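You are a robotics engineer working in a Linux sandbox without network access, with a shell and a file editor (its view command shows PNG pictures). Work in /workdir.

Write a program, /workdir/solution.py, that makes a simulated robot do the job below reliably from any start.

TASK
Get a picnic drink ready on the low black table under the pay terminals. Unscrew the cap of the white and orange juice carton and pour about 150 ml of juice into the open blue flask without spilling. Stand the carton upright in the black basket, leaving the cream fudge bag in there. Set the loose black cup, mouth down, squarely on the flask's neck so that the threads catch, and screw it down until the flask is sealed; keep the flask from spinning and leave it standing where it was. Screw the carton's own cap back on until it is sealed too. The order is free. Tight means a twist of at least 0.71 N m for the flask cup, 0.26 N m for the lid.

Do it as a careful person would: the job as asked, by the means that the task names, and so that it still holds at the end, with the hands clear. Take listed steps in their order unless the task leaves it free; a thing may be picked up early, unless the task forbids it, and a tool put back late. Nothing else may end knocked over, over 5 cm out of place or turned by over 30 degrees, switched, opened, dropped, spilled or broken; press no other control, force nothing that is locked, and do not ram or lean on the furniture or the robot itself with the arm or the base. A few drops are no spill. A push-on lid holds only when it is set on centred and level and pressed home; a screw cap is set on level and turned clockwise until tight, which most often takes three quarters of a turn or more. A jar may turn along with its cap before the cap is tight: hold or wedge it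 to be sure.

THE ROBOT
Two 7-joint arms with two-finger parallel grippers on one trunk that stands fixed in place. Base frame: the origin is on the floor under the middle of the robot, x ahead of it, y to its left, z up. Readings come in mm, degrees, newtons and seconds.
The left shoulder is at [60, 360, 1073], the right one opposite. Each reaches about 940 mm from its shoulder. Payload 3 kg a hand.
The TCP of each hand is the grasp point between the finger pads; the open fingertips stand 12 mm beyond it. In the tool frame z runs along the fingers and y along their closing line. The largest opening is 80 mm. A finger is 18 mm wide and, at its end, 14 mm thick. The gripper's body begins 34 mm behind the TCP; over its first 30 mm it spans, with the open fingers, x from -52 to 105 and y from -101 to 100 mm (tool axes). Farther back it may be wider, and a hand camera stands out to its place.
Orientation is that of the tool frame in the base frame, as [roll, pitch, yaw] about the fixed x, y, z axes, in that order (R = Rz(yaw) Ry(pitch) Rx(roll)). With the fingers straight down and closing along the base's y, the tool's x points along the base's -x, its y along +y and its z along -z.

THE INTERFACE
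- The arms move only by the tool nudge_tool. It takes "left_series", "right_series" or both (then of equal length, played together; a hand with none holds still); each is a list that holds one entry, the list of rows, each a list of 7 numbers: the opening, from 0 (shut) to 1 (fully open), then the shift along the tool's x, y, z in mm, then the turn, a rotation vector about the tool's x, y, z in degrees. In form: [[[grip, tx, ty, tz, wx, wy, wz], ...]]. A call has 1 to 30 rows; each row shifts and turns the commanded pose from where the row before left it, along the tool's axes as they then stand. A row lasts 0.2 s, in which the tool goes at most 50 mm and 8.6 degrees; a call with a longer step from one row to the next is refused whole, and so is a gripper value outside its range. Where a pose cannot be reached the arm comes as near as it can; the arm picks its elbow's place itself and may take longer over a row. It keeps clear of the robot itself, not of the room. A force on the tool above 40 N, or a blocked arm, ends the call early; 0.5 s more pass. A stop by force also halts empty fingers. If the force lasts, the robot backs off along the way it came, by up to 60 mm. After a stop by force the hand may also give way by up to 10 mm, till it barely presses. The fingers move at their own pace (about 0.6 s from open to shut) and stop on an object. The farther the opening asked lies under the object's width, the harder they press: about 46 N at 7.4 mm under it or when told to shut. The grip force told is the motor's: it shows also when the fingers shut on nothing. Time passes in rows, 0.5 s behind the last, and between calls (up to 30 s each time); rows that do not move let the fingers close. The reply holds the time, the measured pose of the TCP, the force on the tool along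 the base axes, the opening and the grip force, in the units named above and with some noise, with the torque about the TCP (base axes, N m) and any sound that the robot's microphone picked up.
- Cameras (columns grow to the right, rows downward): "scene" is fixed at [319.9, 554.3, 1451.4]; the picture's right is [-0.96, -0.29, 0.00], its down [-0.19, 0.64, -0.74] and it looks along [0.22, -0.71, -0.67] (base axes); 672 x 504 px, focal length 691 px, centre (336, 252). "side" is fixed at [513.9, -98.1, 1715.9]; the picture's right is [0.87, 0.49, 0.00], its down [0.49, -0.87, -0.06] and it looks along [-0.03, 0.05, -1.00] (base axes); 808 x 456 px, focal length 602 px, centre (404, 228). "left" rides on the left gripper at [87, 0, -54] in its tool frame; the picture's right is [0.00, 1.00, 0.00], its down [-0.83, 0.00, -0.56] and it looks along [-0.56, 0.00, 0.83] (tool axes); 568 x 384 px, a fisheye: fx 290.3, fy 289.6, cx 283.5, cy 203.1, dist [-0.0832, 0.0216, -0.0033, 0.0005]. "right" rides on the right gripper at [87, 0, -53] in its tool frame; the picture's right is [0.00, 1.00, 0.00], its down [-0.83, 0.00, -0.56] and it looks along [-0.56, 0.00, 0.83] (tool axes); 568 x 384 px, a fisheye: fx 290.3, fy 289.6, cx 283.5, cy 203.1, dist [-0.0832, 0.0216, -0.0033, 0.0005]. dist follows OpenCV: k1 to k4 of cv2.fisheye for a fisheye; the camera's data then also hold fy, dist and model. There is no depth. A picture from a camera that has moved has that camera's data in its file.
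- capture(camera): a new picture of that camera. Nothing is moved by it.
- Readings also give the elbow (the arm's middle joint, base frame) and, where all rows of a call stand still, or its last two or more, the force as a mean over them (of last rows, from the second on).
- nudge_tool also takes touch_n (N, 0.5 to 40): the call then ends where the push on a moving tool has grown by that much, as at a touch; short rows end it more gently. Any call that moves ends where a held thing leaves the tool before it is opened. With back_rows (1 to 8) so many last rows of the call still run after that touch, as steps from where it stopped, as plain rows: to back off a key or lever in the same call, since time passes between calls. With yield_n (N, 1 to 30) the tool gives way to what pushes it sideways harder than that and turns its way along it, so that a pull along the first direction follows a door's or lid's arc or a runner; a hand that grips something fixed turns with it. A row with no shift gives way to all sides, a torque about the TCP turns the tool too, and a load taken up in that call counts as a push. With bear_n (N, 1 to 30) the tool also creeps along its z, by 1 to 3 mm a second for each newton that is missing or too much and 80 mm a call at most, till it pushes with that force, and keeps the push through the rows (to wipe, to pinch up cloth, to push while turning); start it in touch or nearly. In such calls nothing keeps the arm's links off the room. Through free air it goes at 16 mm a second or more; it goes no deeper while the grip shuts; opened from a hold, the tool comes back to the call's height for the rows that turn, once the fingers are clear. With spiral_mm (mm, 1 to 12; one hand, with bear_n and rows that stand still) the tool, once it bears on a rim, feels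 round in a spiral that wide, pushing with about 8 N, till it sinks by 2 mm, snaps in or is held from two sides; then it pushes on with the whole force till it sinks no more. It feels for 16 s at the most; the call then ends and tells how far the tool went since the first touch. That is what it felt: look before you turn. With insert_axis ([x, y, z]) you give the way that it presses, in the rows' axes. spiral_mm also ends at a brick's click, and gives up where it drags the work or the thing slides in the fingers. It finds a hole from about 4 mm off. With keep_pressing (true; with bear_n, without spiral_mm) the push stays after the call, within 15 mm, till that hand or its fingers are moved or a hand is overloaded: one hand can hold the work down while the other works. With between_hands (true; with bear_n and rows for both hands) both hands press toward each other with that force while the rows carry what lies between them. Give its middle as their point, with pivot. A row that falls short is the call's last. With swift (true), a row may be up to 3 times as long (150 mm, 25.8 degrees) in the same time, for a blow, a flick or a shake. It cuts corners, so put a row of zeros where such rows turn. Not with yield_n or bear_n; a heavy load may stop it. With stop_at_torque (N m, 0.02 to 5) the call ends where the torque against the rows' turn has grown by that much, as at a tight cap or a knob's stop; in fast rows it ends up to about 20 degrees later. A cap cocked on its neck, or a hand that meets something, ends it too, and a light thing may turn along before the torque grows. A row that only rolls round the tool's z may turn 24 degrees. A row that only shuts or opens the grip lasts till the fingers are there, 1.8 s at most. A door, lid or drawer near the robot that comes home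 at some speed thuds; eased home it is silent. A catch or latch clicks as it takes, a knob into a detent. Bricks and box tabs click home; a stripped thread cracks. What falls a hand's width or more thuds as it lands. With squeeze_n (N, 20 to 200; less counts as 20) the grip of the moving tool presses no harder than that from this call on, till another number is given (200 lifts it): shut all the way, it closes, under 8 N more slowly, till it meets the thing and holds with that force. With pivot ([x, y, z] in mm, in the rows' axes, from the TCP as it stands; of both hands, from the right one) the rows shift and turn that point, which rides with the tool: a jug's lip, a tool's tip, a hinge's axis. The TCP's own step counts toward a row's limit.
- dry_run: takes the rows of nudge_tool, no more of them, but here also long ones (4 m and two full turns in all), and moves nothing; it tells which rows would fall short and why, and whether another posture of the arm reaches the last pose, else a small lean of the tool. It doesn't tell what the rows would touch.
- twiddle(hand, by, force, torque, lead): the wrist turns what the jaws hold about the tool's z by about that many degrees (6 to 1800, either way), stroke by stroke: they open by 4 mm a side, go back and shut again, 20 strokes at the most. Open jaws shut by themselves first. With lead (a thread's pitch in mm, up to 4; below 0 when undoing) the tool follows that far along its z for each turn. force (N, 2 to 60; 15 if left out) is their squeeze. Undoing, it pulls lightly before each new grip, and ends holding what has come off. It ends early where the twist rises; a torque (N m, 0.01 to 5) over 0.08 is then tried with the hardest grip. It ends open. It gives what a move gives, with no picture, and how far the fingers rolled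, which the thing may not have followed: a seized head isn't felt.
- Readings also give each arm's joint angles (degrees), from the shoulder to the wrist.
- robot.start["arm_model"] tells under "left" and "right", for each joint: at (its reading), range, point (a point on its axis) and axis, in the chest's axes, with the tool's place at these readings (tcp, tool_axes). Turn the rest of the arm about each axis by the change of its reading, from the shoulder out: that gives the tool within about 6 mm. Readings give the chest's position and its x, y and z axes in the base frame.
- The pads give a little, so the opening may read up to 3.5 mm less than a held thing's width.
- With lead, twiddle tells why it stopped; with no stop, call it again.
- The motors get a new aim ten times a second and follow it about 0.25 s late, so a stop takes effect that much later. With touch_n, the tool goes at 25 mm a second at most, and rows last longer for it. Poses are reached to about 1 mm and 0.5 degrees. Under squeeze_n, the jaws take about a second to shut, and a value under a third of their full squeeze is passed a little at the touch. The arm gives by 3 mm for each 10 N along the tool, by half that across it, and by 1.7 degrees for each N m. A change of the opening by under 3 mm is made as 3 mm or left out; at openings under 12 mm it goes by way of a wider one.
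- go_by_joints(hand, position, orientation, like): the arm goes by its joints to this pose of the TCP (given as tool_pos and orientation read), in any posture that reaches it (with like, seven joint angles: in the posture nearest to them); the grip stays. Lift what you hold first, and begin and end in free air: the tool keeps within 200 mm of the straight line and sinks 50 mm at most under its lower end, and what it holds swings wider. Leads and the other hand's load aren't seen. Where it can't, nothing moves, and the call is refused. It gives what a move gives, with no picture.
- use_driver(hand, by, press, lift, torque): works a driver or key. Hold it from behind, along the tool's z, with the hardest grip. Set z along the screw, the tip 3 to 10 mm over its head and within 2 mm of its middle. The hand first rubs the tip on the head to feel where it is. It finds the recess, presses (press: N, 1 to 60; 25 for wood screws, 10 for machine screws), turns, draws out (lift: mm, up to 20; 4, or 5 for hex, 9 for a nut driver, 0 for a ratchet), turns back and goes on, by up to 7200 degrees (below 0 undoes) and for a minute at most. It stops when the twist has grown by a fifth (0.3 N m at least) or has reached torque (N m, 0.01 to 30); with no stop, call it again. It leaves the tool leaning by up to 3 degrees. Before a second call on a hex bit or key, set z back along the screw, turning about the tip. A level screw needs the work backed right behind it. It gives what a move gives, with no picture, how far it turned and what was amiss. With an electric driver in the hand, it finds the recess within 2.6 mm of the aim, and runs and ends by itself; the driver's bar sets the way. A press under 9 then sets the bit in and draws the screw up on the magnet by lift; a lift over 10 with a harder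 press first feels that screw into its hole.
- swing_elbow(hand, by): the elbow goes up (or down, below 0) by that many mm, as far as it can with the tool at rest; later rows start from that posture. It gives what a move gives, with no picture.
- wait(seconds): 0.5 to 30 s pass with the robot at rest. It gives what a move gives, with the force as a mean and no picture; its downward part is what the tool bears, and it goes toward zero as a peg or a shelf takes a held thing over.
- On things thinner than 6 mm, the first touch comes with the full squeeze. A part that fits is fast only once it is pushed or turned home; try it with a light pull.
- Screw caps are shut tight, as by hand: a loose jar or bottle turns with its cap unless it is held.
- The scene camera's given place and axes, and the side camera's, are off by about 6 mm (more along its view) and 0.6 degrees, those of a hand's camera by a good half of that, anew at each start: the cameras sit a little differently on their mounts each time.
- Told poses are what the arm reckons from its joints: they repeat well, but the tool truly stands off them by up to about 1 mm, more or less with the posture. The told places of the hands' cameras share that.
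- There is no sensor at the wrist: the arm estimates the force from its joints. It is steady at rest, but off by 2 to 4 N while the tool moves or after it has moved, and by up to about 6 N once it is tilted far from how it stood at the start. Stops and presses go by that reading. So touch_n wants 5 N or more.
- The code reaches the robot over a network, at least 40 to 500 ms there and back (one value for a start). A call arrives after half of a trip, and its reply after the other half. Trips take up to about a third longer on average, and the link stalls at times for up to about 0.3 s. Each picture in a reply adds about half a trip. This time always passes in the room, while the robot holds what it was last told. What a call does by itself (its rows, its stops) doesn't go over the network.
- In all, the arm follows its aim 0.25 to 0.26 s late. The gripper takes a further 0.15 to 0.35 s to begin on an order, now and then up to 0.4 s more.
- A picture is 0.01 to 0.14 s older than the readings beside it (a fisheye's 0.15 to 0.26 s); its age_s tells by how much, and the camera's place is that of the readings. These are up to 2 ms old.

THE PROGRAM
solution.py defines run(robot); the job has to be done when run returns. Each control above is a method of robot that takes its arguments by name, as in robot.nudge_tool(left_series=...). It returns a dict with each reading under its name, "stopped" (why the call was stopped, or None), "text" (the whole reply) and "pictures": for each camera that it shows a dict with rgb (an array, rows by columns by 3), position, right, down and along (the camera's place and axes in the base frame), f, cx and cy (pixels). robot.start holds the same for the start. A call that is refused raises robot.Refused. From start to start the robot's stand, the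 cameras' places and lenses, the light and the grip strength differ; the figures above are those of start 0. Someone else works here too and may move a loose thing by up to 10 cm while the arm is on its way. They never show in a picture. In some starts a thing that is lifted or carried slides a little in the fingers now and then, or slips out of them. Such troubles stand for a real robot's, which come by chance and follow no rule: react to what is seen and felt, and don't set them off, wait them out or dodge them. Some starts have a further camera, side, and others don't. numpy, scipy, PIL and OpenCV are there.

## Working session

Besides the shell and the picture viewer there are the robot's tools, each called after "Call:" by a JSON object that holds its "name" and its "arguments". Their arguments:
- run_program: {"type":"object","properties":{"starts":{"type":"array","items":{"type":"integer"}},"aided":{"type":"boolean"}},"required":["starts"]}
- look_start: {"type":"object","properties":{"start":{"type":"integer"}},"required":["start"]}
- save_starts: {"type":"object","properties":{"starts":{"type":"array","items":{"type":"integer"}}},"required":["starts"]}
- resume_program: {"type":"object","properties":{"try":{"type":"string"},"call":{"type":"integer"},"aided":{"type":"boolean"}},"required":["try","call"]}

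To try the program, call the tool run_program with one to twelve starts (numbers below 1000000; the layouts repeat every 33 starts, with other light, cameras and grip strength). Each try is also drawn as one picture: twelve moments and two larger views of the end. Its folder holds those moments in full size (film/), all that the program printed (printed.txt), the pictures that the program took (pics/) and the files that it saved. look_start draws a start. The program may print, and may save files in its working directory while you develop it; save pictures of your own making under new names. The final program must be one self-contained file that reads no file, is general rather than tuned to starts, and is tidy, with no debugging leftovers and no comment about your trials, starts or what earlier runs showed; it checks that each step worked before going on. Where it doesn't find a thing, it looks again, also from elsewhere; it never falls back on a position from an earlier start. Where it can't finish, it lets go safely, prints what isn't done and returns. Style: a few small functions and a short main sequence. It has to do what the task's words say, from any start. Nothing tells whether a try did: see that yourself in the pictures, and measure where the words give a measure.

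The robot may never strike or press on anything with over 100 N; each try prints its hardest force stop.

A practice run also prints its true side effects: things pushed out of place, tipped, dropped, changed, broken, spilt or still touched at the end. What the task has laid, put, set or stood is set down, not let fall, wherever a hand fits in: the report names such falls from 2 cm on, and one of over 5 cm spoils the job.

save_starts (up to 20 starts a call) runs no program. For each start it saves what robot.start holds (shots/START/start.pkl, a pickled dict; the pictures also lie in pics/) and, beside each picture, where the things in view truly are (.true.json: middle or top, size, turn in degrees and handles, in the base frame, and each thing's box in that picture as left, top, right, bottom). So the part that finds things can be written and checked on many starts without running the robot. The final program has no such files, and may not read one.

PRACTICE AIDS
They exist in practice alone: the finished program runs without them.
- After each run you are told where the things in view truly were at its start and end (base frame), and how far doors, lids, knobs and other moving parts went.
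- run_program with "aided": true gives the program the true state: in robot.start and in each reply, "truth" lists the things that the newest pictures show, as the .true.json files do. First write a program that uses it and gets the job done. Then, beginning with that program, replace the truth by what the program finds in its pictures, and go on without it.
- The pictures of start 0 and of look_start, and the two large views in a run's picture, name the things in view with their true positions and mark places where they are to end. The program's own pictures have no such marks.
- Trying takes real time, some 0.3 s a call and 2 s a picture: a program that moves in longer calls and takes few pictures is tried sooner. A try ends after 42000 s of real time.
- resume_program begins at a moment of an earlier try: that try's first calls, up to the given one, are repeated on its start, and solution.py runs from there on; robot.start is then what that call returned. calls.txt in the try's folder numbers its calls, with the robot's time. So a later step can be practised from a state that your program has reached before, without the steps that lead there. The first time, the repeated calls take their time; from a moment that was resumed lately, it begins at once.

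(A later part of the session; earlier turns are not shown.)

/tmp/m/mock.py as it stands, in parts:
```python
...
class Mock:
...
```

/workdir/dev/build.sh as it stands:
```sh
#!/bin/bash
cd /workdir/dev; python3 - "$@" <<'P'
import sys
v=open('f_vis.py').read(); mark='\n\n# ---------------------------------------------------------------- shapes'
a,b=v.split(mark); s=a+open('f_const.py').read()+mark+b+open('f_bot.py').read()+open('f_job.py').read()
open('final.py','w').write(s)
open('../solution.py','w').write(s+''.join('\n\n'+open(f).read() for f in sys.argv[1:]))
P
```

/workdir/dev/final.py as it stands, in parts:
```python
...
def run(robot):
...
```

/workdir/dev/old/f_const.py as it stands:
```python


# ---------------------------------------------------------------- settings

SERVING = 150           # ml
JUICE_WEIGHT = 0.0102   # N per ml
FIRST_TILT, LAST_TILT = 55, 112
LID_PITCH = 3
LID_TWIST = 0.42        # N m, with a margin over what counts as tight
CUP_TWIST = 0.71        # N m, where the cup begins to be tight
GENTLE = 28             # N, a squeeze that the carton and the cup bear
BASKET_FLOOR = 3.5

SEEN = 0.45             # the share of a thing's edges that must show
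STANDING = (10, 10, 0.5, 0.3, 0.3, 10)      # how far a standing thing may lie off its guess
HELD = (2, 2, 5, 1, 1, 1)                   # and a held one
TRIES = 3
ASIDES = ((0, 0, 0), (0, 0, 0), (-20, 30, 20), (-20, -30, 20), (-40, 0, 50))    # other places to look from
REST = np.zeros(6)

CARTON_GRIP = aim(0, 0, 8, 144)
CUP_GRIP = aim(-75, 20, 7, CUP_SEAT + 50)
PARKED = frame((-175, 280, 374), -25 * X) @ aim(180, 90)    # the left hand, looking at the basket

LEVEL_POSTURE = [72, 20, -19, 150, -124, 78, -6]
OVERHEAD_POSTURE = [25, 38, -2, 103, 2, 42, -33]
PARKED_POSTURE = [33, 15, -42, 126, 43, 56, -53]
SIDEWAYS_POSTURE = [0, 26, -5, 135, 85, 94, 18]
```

```bash
cd /workdir/dev; cat f_const.py f_bot.py
```

```text
# ---------------------------------------------------------------- settings

SERVING = 150           # ml
NEARLY, ROUGHLY = 8, 20     # ml off the serving that need no more pouring, and that still pass
JUICE_WEIGHT = 0.0102   # N per ml
FIRST_TILT, LAST_TILT = 55, 112
LID_PITCH = 3
LID_TWIST = 0.42        # N m, with a margin over what counts as tight
CUP_TWIST = 0.71        # N m, where the cup begins to be tight
GENTLE = 28             # N, a squeeze that the carton and the cup bear
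BASKET_FLOOR = 3.5

SEEN, PLAIN = 0.45, 0.62    # the share of a thing's edges that must show, and that leaves no doubt
STANDING = (10, 10, 0.5, 0.3, 0.3, 10)      # how far a standing thing may lie off its guess
HELD = (2, 2, 5, 1, 1, 1)                   # and a held one
TRIES = 3
ASIDES = ((0, 0, 0), (0, 0, 0), (-20, 30, 20), (-20, -30, 20), (-40, 0, 50))    # other places to look from
REST = np.zeros(6)

CARTON_GRIP = aim(0, 0, 8, 144)
CUP_GRIP = aim(-75, 20, 7, CUP_SEAT + 50)
PARKED = frame((-175, 280, 374), -25 * X) @ aim(180, 90)    # the left hand, looking at the basket

LEVEL_POSTURE = [72, 20, -19, 150, -124, 78, -6]
OVERHEAD_POSTURE = [25, 38, -2, 103, 2, 42, -33]
PARKED_POSTURE = [33, 15, -42, 126, 43, 56, -53]
SIDEWAYS_POSTURE = [0, 26, -5, 135, 85, 94, 18]


# ---------------------------------------------------------------- things

class Thing:
    """Something upright: how it looks, how big it is and where it last stood."""

    def __init__(self, name, shape, height, width=None, body=None, turns=(), spread=STANDING):
        self.name, self.shape, self.height, self.width = name, shape, height, width
        self.body, self.turns, self.spread, self.pose = body, turns, spread, None

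    def stand(self, T):
        """Take on a pose, set upright under the top. A round thing has no turn."""
        turn = heading(T[:3, 0]) if self.turns else 0
        self.pose = frame(carry(T, self.height * Z) - self.height * Z, turn * Z)

    def station(self, T):
        """A pose given from the thing's foot, square with the side that faces the robot."""
        return frame(self.pose[:3, 3], ((heading(self.pose[:3, 0]) + 45) % 90 - 45) * Z) @ T

    def spot(self, view, shape, limit=200):
        """Find the thing where it was, or where someone has moved it: how far it is off, if within the limit."""
        near = locate([view], shape, [self.pose], (12, 12, 0), 3, self.spread)
        wide = locate([view], shape, around(self.pose, (80, 80, 0), 80, (0, *self.turns)), (40, 40, 0), 4, self.spread)
        support, T = likelier(near, wide)
        off = norm(carry(T, self.height * Z) - carry(self.pose, self.height * Z))
        if support < SEEN or off > limit:
            return np.inf
        self.stand(T)
        return off


class Gauge:
    """How much juice has run out, judged from the weight that the hand loses and the level in the flask.

    Weights compare only while the arm rests, so a model fills the gaps: the juice runs over the
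    lip as over a weir. Many fillings of the carton are followed side by side."""

    def __init__(self, time):
        self.filling = self.left = np.arange(100.0, 900)
        self.misfit = np.zeros_like(self.filling)
        self.time, self.tilt, self.weights = time, FIRST_TILT, []

    @staticmethod
    def flow(juice, tilt):
        """The millilitres a second that leave a carton with so much juice in it."""
        heads, angle = np.arange(40), np.radians(tilt)
        depths = 26 + (heads[:, None] + np.linspace(16, 227, 50) * np.cos(angle)) / np.sin(angle)
        return 0.9 * np.interp(juice, 14.2 * depths.clip(0, 66).mean(1), heads) ** 1.5

    def left_at(self, time):
        left = self.left
        for _ in range(12):
            left = left - self.flow(left, self.tilt) * (time - self.time) / 12
        return left

    def tip(self, time, tilt):
        self.left, self.time, self.tilt, self.weights = self.left_at(time), time, tilt, []

    def weigh(self, time, force):
        left = self.left_at(time)
        if self.weights:
            miss = (force - self.weights[-1]) / JUICE_WEIGHT - (self.left - left)
            self.misfit += 5 * np.log1p(miss ** 2 / (25 * (time - self.time)))
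        self.left, self.time, self.weights = left, time, [*self.weights, force]

    def see(self, poured):
        self.misfit += (self.filling - self.left - poured) ** 2 / 4

    def poured(self, time):
        return np.average(self.filling - self.left_at(time), weights=np.exp(self.misfit.min() - self.misfit))

    def safe_tilt(self, time, goal):
        """The steepest tilt at which the fullest likely carton pours gently, and more so near the goal."""
        fullest = self.left_at(time)[self.misfit < self.misfit.min() + 2].max()
        gentle = np.clip((goal - self.poured(time)) / 3, 4, 16)
        return next((t for t in np.arange(self.tilt, LAST_TILT, 0.2) if self.flow(fullest, t) > gentle), LAST_TILT)


# ---------------------------------------------------------------- arms

class Trouble(Exception):
    """A step cannot be finished."""


class Slipped(Trouble):
    """A thing is not between the fingers where it should be."""


class Arm:
    """An arm with its camera and what it holds. Both arms share the newest readings."""

    def __init__(self, robot, side, readings):
        self.robot, self.side, self.readings = robot, side, readings
        self.opening, self.load, self.grasp = 80, None, None
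        support, mend = calibrate(readings['pictures'][side], self.pose, self['grip_width'])
        self.mend = mend if support > SEEN else np.eye(4)
        self.eye = (inv(self.pose) @ View(readings['pictures'][side], self.mend).pose)[:3, 3]

    def __getitem__(self, name):
        return np.array(self.readings[f'{self.side}_{name}'])

    @property
    def pose(self):
        return frame(self['tool_pos'], Rotation.from_euler('xyz', self['orientation'], degrees=True).as_rotvec(True))

    @property
    def time(self):
        return self.readings['time_s']

    @property
    def tilt(self):
        """How far the hand leans from having its camera on top."""
        return np.degrees(np.arccos(np.clip(self.pose[2, 0], -1, 1)))

    @property
    def top(self):
        """The top of the held thing, in the tool's frame."""
        return carry(self.grasp, self.load.height * Z)

    def call(self, control, **arguments):
        """Work a control and keep its readings: why it was stopped, if it was."""
        reply = getattr(self.robot, control)(**arguments)
        self.readings.update(reply)
        stop = reply.get('stopped') or ''
        if self.load and ('left the tool' in stop or self['grip_width'] < self.load.width - 8):
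            name, self.load = self.load.name, None
            raise Slipped(f'the {name} slipped out of the fingers')
        return stop

    def play(self, rows, **options):
        """Play rows of shifts and turns. Only the options may end them early."""
        rows = [[float(value) for value in (self.opening / 80, *row)] for row in rows]
        for first in range(0, len(rows), 30):
            stop = self.call('nudge_tool', **{f'{self.side}_series': [rows[first:first + 30]]}, **options)
            if stop and not options:
                raise Trouble(f'the {self.side} hand was {stop}')
            if stop:
                return

    def rows(self, poses, pace=35):
        """Rows that lead through these poses in straight lines."""
        way = [self.pose]
        for goal in poses:
            start, step = way[-1], unframe(inv(way[-1]) @ goal)
            count = int(max(norm(step[:3]) / pace, norm(step[3:]) / 7)) + 1
            way += [start @ frame(*np.split(step * k / count, 2)) for k in range(1, count + 1)]
        return [unframe(inv(a) @ b) for a, b in zip(way, way[1:])]

    def move(self, *poses, pace=35):
        self.play(self.rows(poses, pace) + [REST])

    def reach(self, *poses, pace=15):
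        """Move, and make sure that the last pose is reached."""
        for way in (poses, poses[-1:]):
            self.move(*way, pace=pace)
            miss = unframe(inv(self.pose) @ poses[-1])
            if norm(miss[:3]) < 2.5 and norm(miss[3:]) < 2.5:
                return
        raise Trouble(f'the {self.side} hand cannot reach its place')

    def jump(self, T, posture):
        angles = Rotation.from_matrix(T[:3, :3]).as_euler('xyz', degrees=True)
        stop = self.call('go_by_joints', hand=self.side, position=T[:3, 3].tolist(), orientation=angles.tolist(),
                         like=posture)
        if stop:
            raise Trouble(f'the {self.side} arm was {stop}')

    def back_off(self, length):
        self.move(self.pose @ frame(-length * Z), pace=20)

    def grip(self, opening, **options):
        self.opening = opening
        self.play([REST], **options)

    def hold(self, thing, squeeze=200):
        self.grip(0, squeeze_n=squeeze)
        if abs(self['grip_width'] - thing.width) > 5:
            raise Slipped(f'the fingers did not close on the {thing.name}')
        self.load, self.grasp = thing, inv(self.pose) @ thing.pose
        self.grasp[1, 3] -= self.top[1]

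    def release(self):
        if self.load:
            self.load.stand(self.pose @ self.grasp)
        self.load = None
        self.grip(80)

    def lift(self, height):
        self.move(frame(height * Z) @ self.pose, pace=20)
        if self.slide() > 12:
            raise Slipped(f'the {self.load.name} slid in the fingers')

    def bring(self, T):
        """The tool pose, turned like T, that has the held thing's top at T."""
        return T @ frame(-self.top)

    def lower(self, T):
        """Sink to this pose and a little further, until a touch: how high over it the hand rests."""
        self.play(self.rows([frame(-7 * Z) @ T], pace=1.8), touch_n=6)
        return self.pose[2, 3] - T[2, 3]

    def picture(self):
        self.call('capture', camera=self.side)
        return View(self.readings['pictures'][self.side], self.mend)

    def look(self):
        """A new picture. The held thing is found in it again, in case it has slid."""
        view = self.picture()
        if self.load:
            held = self.pose @ self.grasp
            support, T = near = fit([view], self.load.shape, held, HELD)
            if support < PLAIN:
                slides = [held @ frame(up * Z) for up in range(-50, 31, 10)]
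                support, T = likelier(near, locate([view], self.load.shape, slides, (2, 2, 4), 2, HELD))
            if support > SEEN:
                self.grasp = frame(carry(inv(self.pose) @ T, self.load.height * Z) - self.top) @ self.grasp
        return view

    def slide(self):
        """Look how far the held thing has slid since the last picture."""
        before = self.top
        self.look()
        return norm(self.top - before)

    def mask(self, view):
        """Leave the held thing out of a picture."""
        if self.load:
            view.hide(carry(self.pose @ self.grasp, self.load.body))
        return view
```

```bash
cd /workdir/dev; head -c 28000 f_job.py
```

```text
# ---------------------------------------------------------------- shared moves

class Job:
    """The two arms and the things on the table."""

    def __init__(self, robot):
        readings = dict(robot.start)
        self.left, self.right = Arm(robot, 'left', readings), Arm(robot, 'right', readings)
        self.carton = Thing('carton', carton_shape, 233, 66, CARTON_BODY, (-30, 30), (10, 10, 3, 0.4, 0.4, 10))
        self.lid = Thing('lid', lid_shape, 11, 26, LID_BODY)
        self.flask = Thing('flask', flask_shape, 253, 73)
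        self.cup = Thing('cup', cup_shape, 66, 72, CUP_BODY)
        self.basket = Thing('basket', basket_shape, 83, turns=(-18, -9, 9, 18))


def home_in(arm, thing, shape, far, near):
    """Look at a thing from afar and from near by until both looks agree: the last view."""
    for aside in ASIDES:
        outlook = thing.station(frame(aside) @ far)
        arm.move(outlook)
        if thing.spot(arm.mask(arm.look()), shape) > 15:
            continue
        arm.move(thing.station(near))
        view = arm.mask(arm.look())
        if thing.spot(view, shape, limit=15) < 6:
            return view
        arm.move(outlook)
    raise Trouble(f'the {thing.name} is not to be seen')


def put_back(arm):
    """Set down what a hand still holds where it belongs, let go and draw back."""
    if arm.load:
        home = arm.load.pose @ inv(arm.grasp)
        shift = (arm.pose - home)[:3, 3]
        if norm(shift) > 10:
            arm.move(frame(shift) @ home, frame(max(shift[2], 20) * Z) @ home)
        any(arm.lower(home) < 6 for _ in range(TRIES))
    arm.release()
    arm.back_off(60)


def persist(job, arm, action):
    """Carry out an action; once more if the thing that it takes is missed, slides far or slips out."""
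    for _ in range(TRIES):
        try:
            return action(job)
        except Slipped as slip:
            print(f'Once more: {slip}.')
            put_back(arm)
    raise Trouble('it keeps slipping in the fingers')


# ---------------------------------------------------------------- the carton

def survey(job):
    """Find the things from above. The flask's foot tells the table's height."""
    for aside in ASIDES[1:]:
        job.left.move(frame(aside) @ frame((420, 280, 1000)) @ aim(180, 90))
        job.right.move(frame(aside) @ frame((400, -220, 1000)) @ aim(180, 90))
        views = [job.left.look(), job.right.look()]
        found = {job.flask: locate(views, flask_shape, around(frame((600, 0, 600)), (150, 300, 150), 150),
                                   (75, 75, 75), 37, (10, 10, 10, 0.3, 0.3, 1))}
        table = frame((600, 0, found[job.flask][1][2, 3]))
        for thing, guesses, extent, step in (
                (job.carton, around(table, (160, 320, 0), 160, range(0, 180, 30)), (80, 80, 0), 13),
                (job.cup, around(table, (200, 400, 0), 100), (50, 50, 0), 5),
                (job.basket, around(table, (0, 0, 0), 1, range(0, 180, 9)), (250, 350, 0), 11)):
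            found[thing] = locate(views, thing.shape, guesses, extent, step, STANDING)
        missing = [thing.name for thing, (support, _) in found.items() if support < SEEN]
        if not missing:
            for thing, (_, T) in found.items():
                thing.stand(T)
            return job.right.jump(frame((470, -80, 900)) @ aim(0, 2), LEVEL_POSTURE)
    raise Trouble('not to be seen: ' + ', '.join(missing))


def grasp_carton(job):
    """The right hand holds the carton from the side, coming down steeply to keep its arm free."""
    right, carton = job.right, job.carton
    home_in(right, carton, carton_shape, aim(0, 0, 85, 292), aim(0, 0, 58, 207))
    right.reach(carton.station(aim(0, 0, 30, 175)), carton.station(CARTON_GRIP))
    right.hold(carton, GENTLE)
    right.look()
    carton.stand(right.pose @ right.grasp)
    for thing in (job.flask, job.cup, job.basket):
        thing.pose[2, 3] = carton.pose[2, 3]


def sight_top(job, shape):
    """Bring the left hand over the top of the held carton."""
    far, near = aim(120, 90, up=322), aim(120, 90, up=280)
    job.left.jump(job.carton.station(far), OVERHEAD_POSTURE)
    home_in(job.left, job.carton, shape, far, near)


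def unscrew_lid(job):
    left, lid = job.left, job.lid
    left.grip(38)
    sight_top(job, capped_shape)
    lid.pose = job.carton.station(frame(LID_SEAT * Z))
    left.reach(lid.station(aim(120, 90, up=12)))
    left.hold(lid)
    for _ in range(TRIES):
        if 'come off' in left.call('twiddle', hand='left', by=-450, force=30, lead=-LID_PITCH):
            return left.lift(100)
    raise Trouble('the lid does not come off')


def open_carton(job):
    persist(job, job.right, grasp_carton)
    persist(job, job.left, unscrew_lid)
    job.left.jump(job.basket.station(PARKED), PARKED_POSTURE)


def lift_carton(job):
    if not job.right.load:
        grasp_carton(job)
    job.right.lift(155)
    job.right.back_off(60)


def tilted(job, tilt, short=9, back=0):
    """The tool pose that has the spout just over the flask's mouth, so far short of its middle."""
    over = np.interp(tilt, (0, 30, 50, 55, 65, 90, 120), (135, 105, 62, 56, 54, 40.5, 30))
    aside = short + np.interp(tilt, (0, 65, 88, 102), (136, 0, 0, -3))
    return job.right.bring(job.flask.station(aim(-10, 0, back, job.flask.height + over, aside, tilt)))


def aim_spout(job, waiting):
    """The left hand finds the flask, which the carton hides from the right; tipped, it lets the mouth be seen."""
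    left, right, flask = job.left, job.right, job.flask
    right.move(waiting)
    for aside in ASIDES[1:]:
        left.move(job.basket.station(frame(aside + 90 * X) @ PARKED))
        if flask.spot(right.mask(left.look()), flask_shape) == np.inf:
            continue
        way = [tilted(job, tilt, 24, 70) for tilt in range(0, FIRST_TILT, 10)]
        right.move(*way)
        if flask.spot(right.mask(right.look()), mouth_shape, limit=20) < np.inf:
            return right.reach(tilted(job, FIRST_TILT))
        right.move(*way[::-1], waiting)
    raise Trouble("the flask's mouth is not to be seen")


def meter_out(job, gauge, goal):
    """Tip the carton in steps, weighing between them, and tip it back as the gauge reaches the goal."""
    right, lag = job.right, 0
    while gauge.poured(right.time + 3.5 * lag + 1.5) < goal and len(gauge.weights) < 20:
        before, steeper = right.time, gauge.safe_tilt(right.time, goal)
        slack = len(gauge.weights) > 4 and steeper > gauge.tilt + 0.5
        if slack or not gauge.weights and right.slide() > 3:
            tilt = steeper if slack else gauge.tilt
            right.move(*(tilted(job, t) for t in [*np.arange(gauge.tilt + 3, tilt - 1, 3), tilt]))
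            gauge.tip(right.time - 0.55, right.tilt)
        else:
            right.call('wait', seconds=0.5)
            lag = (right.time - before - 1) / (1 if gauge.weights else 2.5)     # of one trip over the network
            gauge.weigh(right.time - 0.25, right['mean force'][2])
    ends = right.time + lag + 0.35 + 0.2 * np.arange(20)
    rests = np.argmin([abs(gauge.poured(end) - goal) for end in ends])
    right.move(*[right.pose] * rests, *(tilted(job, t, 6) for t in np.linspace(gauge.tilt, 0, 25)[1:]))
    gauge.tip(ends[rests], FIRST_TILT)


def peering(job, back, up):
    """The pose that has the left hand's camera over the flask's mouth and its fingers beside the neck."""
    return job.flask.station(aim(-90, 68, back, job.flask.height + up)) @ frame(-job.left.eye)


def read_level(job):
    """Look down into the flask, and then again from closer by: the millilitres in it, if they show."""
    left, flask = job.left, job.flask
    for up in (110, 55):
        left.move(peering(job, 0, up))
        support, surface = locate([left.picture()], juice_shape, around(flask.station(frame(55 * Z)), 32 * Z, 8),
                                  (9, 9, 4), 3, (5, 5, 20, 0.1, 0.1, 0.1))
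        if support < PLAIN:
            return None
        flask.pose[:2, 3] = surface[:2, 3]
    return np.pi * BORE ** 2 * (surface[2, 3] - flask.pose[2, 3] - BOTTOM) / 1000


def check_level(job, gauge):
    """Hold the carton aside and set the gauge right by the level that the left hand sees."""
    left, right = job.left, job.right
    clear = tilted(job, 0, 14, 125)
    right.move(clear, tilted(job, 0, -230, 125))
    left.jump(peering(job, 110, 130), SIDEWAYS_POSTURE)
    for aside in ASIDES[1:]:
        left.move(frame(aside) @ peering(job, 110, 130))
        job.flask.spot(left.mask(left.picture()), flask_shape)
        level = read_level(job)
        left.move(peering(job, 110, 130))
        if level is not None:
            gauge.see(level)
            break
    else:
        print('The level in the flask does not show: going by weight alone.')
    left.jump(job.basket.station(PARKED), PARKED_POSTURE)
    right.move(clear, tilted(job, 0, 14, 60))
    right.look()


def pour(job):
    """Pour a little too little, look, and top up."""
    right = job.right
    persist(job, right, lift_carton)
    waiting, gauge = right.pose, Gauge(right.time)
    for goal in (SERVING - ROUGHLY, SERVING, SERVING):
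        aim_spout(job, waiting)
        meter_out(job, gauge, goal)
        check_level(job, gauge)
        poured = gauge.poured(right.time)
        if poured > SERVING - NEARLY:
            break
    if abs(poured - SERVING) > ROUGHLY:
        raise Trouble(f'{poured:.0f} ml are in the flask')
    print(f'Poured about {poured:.0f} ml.')


def free_place(basket, view):
    """A pose in the basket that is clear of the fudge bag, the one bright thing in there."""
    points = grid(np.arange(-100, 101, 4), np.arange(-32, 33, 4), np.arange(40, 81, 5))
    px = view.project(carry(basket.pose, points))
    light = view.sample('light', px)
    bright = (light > np.percentile(light, 25) + 85) & (view.sample('clear', px) > 0.5)
    if bright.sum() > 100:
        bag = np.median(points[bright, 0])
        place = carry(basket.pose, np.clip(bag - np.copysign(90, bag), -55, 55) * X)
        return frame(place - basket.pose[:3, 3]) @ basket.station(np.eye(4))


def stand_carton(job):
    left, right, carton = job.left, job.right, job.carton
    for aside in ASIDES[1:]:
        view = home_in(left, job.basket, basket_shape, PARKED, frame(aside) @ frame((40, -60, -50)) @ PARKED)
        place = free_place(job.basket, right.mask(view))
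        left.move(job.basket.station(PARKED))
        if place is None:
            continue
        waiting, standing = right.pose, place @ aim(4, 0, up=carton.height + BASKET_FLOOR)
        right.reach(right.bring(frame(140 * Z) @ standing), pace=30)
        right.look()
        if right.lower(right.bring(standing)) < 6:
            return right.release()
        right.move(right.bring(frame(140 * Z) @ standing), waiting)
    raise Trouble('there is no free place in the basket')


def seat_lid(job):
    """Set the lid on the spout; if it rests on the rim, feel round until it sinks."""
    left = job.left
    sight_top(job, spout_shape)
    for gap in (8, 3):
        left.move(left.bring(job.carton.station(aim(120, 90, up=job.carton.height + job.lid.height + gap))))
        left.look()
    left.play([REST] * 8, bear_n=6)
    if (left.pose @ left.grasp)[2, 3] - job.carton.pose[2, 3] > LID_SEAT + 6.5:
        left.play([REST] * 5, bear_n=8, spiral_mm=3)


def lid_is_down(job):
    view = job.right.look()
    shut = job.right.pose @ job.right.grasp @ frame(LID_SEAT * Z)
    support, T = locate([view], lid_shape, [shut], (3, 3, 6), 1.5, (1, 1, 3, 0.3, 0.3, 1))
    return support > SEEN and T[2, 3] < shut[2, 3] + 1.3


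def close_carton(job):
    left, right, carton = job.left, job.right, job.carton
    right.reach(carton.station(CARTON_GRIP))
    right.hold(carton, GENTLE)
    for _ in range(TRIES):
        seat_lid(job)
        left.load = None
        tight = any('torque' in left.call('twiddle', hand='left', by=540, force=20, torque=LID_TWIST, lead=LID_PITCH)
                    for _ in range(2))
        left.grip(42)
        left.back_off(90)
        if tight and lid_is_down(job):
            right.release()
            right.move(frame(15 * Z) @ right.pose @ frame(-60 * Z), pace=20)
            return left.jump(job.basket.station(PARKED), PARKED_POSTURE)
        persist(job, left, unscrew_lid)
    raise Trouble('the lid does not go tight')


# ---------------------------------------------------------------- the flask

def grasp_cup(job):
    right, cup = job.right, job.cup
    home_in(right, cup, cup_shape, aim(-30, 22, 83, 178), aim(-30, 22, 56, 77))
    right.reach(cup.station(aim(-30, 22, 7, 47)))
    right.hold(cup, GENTLE)
    right.lift(190)


def sink_cup(job):
    """Sink the cup over the neck; where it meets the rim, try again a little to each side."""
    right, flask = job.right, job.flask

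    def over_seat(up, back=0, left=0):
        return right.bring(flask.station(aim(-30, 22, back, CUP_SEAT + job.cup.height + up, left)))

    grasp_cup(job)
    for _ in range(TRIES):
        home_in(right, flask, flask_shape, aim(-30, 22, 145, 250), aim(-30, 22, 120, 234))
        for up, back in ((70, 95), (63, 0)):
            right.move(over_seat(up, back), pace=25)
            right.look()
        for offset in ((0, 0), (-2.5, 0), (-5, 0), (2.5, 0), (0, -2.5), (0, 2.5), (5, 0)):
            right.reach(over_seat(60, *offset))
            rest = right.lower(over_seat(0, *offset))
            if rest < 15:
                right.release()
                return right.back_off(70)
            right.move(over_seat(60, *offset), pace=10)
            right.look()
            if rest < 45:       # it was wedged on the neck, and may have drawn the flask along
                break
        right.move(over_seat(70, 110), pace=20)
    raise Trouble('the cup does not go over the neck')


def set_cup(job):
    persist(job, job.right, sink_cup)


def screw_row(angle, sink):
    """The row that turns the left hand clockwise about the cup's axis and lets it sink."""
    return unframe(inv(CUP_GRIP) @ frame(-sink * Z, -angle * Z) @ CUP_GRIP)


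def turn_cup(job):
    """Screw the cup down stroke by stroke, creeping once it resists, until it is home: the angle turned."""
    left, right = job.left, job.right
    idle, turned, resisted = [], 0, 0

    def twist():
        return (left['moment'][2] - right['moment'][2]) / 2

    def swept():
        return heading(start[:3, 2]) - heading(left.pose[:3, 2])

    while turned < 720:
        start = job.flask.station(frame(-min(turned / 90, 4) * Z) @ CUP_GRIP)
        left.reach(start)
        left.hold(job.cup)
        idle.append(twist())
        if not resisted:
            left.play([screw_row(3.6, 0.4)] * 3 + [screw_row(3.6, 0.04)] * 9, stop_at_torque=0.55)
        for _ in range(int((43 - swept()) / 2)):
            left.play([screw_row(2, 0.02)])
            resisted += 2 * (twist() - np.mean(idle) > CUP_TWIST)
            if resisted > 32 or twist() - np.mean(idle) > 2 * CUP_TWIST:
                return turned + swept()
        turned += swept()
        left.release()
    raise Trouble('the threads do not catch')


def seal_flask(job):
    left, right, flask = job.left, job.right, job.flask
    home_in(right, flask, cupped_shape, aim(-5, 0, 100, 184), aim(-5, 0, 75, 99))
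    right.reach(flask.station(aim(-5, 0, 7, 99)), pace=10)
    right.hold(flask)
    far = aim(-90, 20, 170, 334)
    left.grip(80)
    left.jump(flask.station(far), SIDEWAYS_POSTURE)
    home_in(left, flask, cupped_shape, far, CUP_GRIP @ frame(-60 * Z))
    job.cup.pose = flask.station(frame(CUP_SEAT * Z))
    if turn_cup(job) < 200:
        raise Trouble('the cup jams on its thread')
    left.release()
    left.back_off(90)
    right.release()
    right.move(right.pose @ frame(-75 * Z), right.pose @ frame((100, 0, -105)), pace=20)


# ---------------------------------------------------------------- the job

STEPS = ((survey, 'find the things'),
         (open_carton, "unscrew the carton's lid"),
         (pour, 'pour the juice'),
         (stand_carton, 'stand the carton in the basket'),
         (close_carton, 'screw the lid back on'),
         (set_cup, 'set the cup on the flask'),
         (seal_flask, 'screw the cup down'))


def let_go(job, robot):
    for arm in (job.right, job.left):
        try:
            if arm.load is job.lid:
                seat_lid(job)
                arm.release()
            put_back(arm)
        except (Trouble, robot.Refused) as why:
            print(f'The {arm.side} hand is not clear: {why}')


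def run(robot):
    job = Job(robot)
    for done, (step, _) in enumerate(STEPS):
        try:
            step(job)
        except (Trouble, robot.Refused) as why:
            let_go(job, robot)
            print(f'Stopped: {why}. Not done:', '; '.join(name for _, name in STEPS[done:]))
            return
    print('Done: the juice is in the flask, the carton is in the basket, and both are sealed.')
```

```bash
cd /workdir/dev; tail -c +28001 f_job.py
```

```text
(no output)
```

```bash
cd /workdir/dev; ./build.sh; cmp final.py ../solution.py && python3 -m pyflakes ../solution.py 2>&1 | head; python3 -m py_compile ../solution.py && echo compiled; timeout 500 python3 -W ignore -c "import mock,numpy as np,final as S; m=mock.Mock(400,.2,10,1.5,0,np.random.default_rng(0)); S.run(m)" | tail -5; cp final.py old/final_022.py
```

```text
python3.13: No module named pyflakes
compiled
Poured about 150 ml.
Done: the juice is in the flask, the carton is in the basket, and both are sealed.
```

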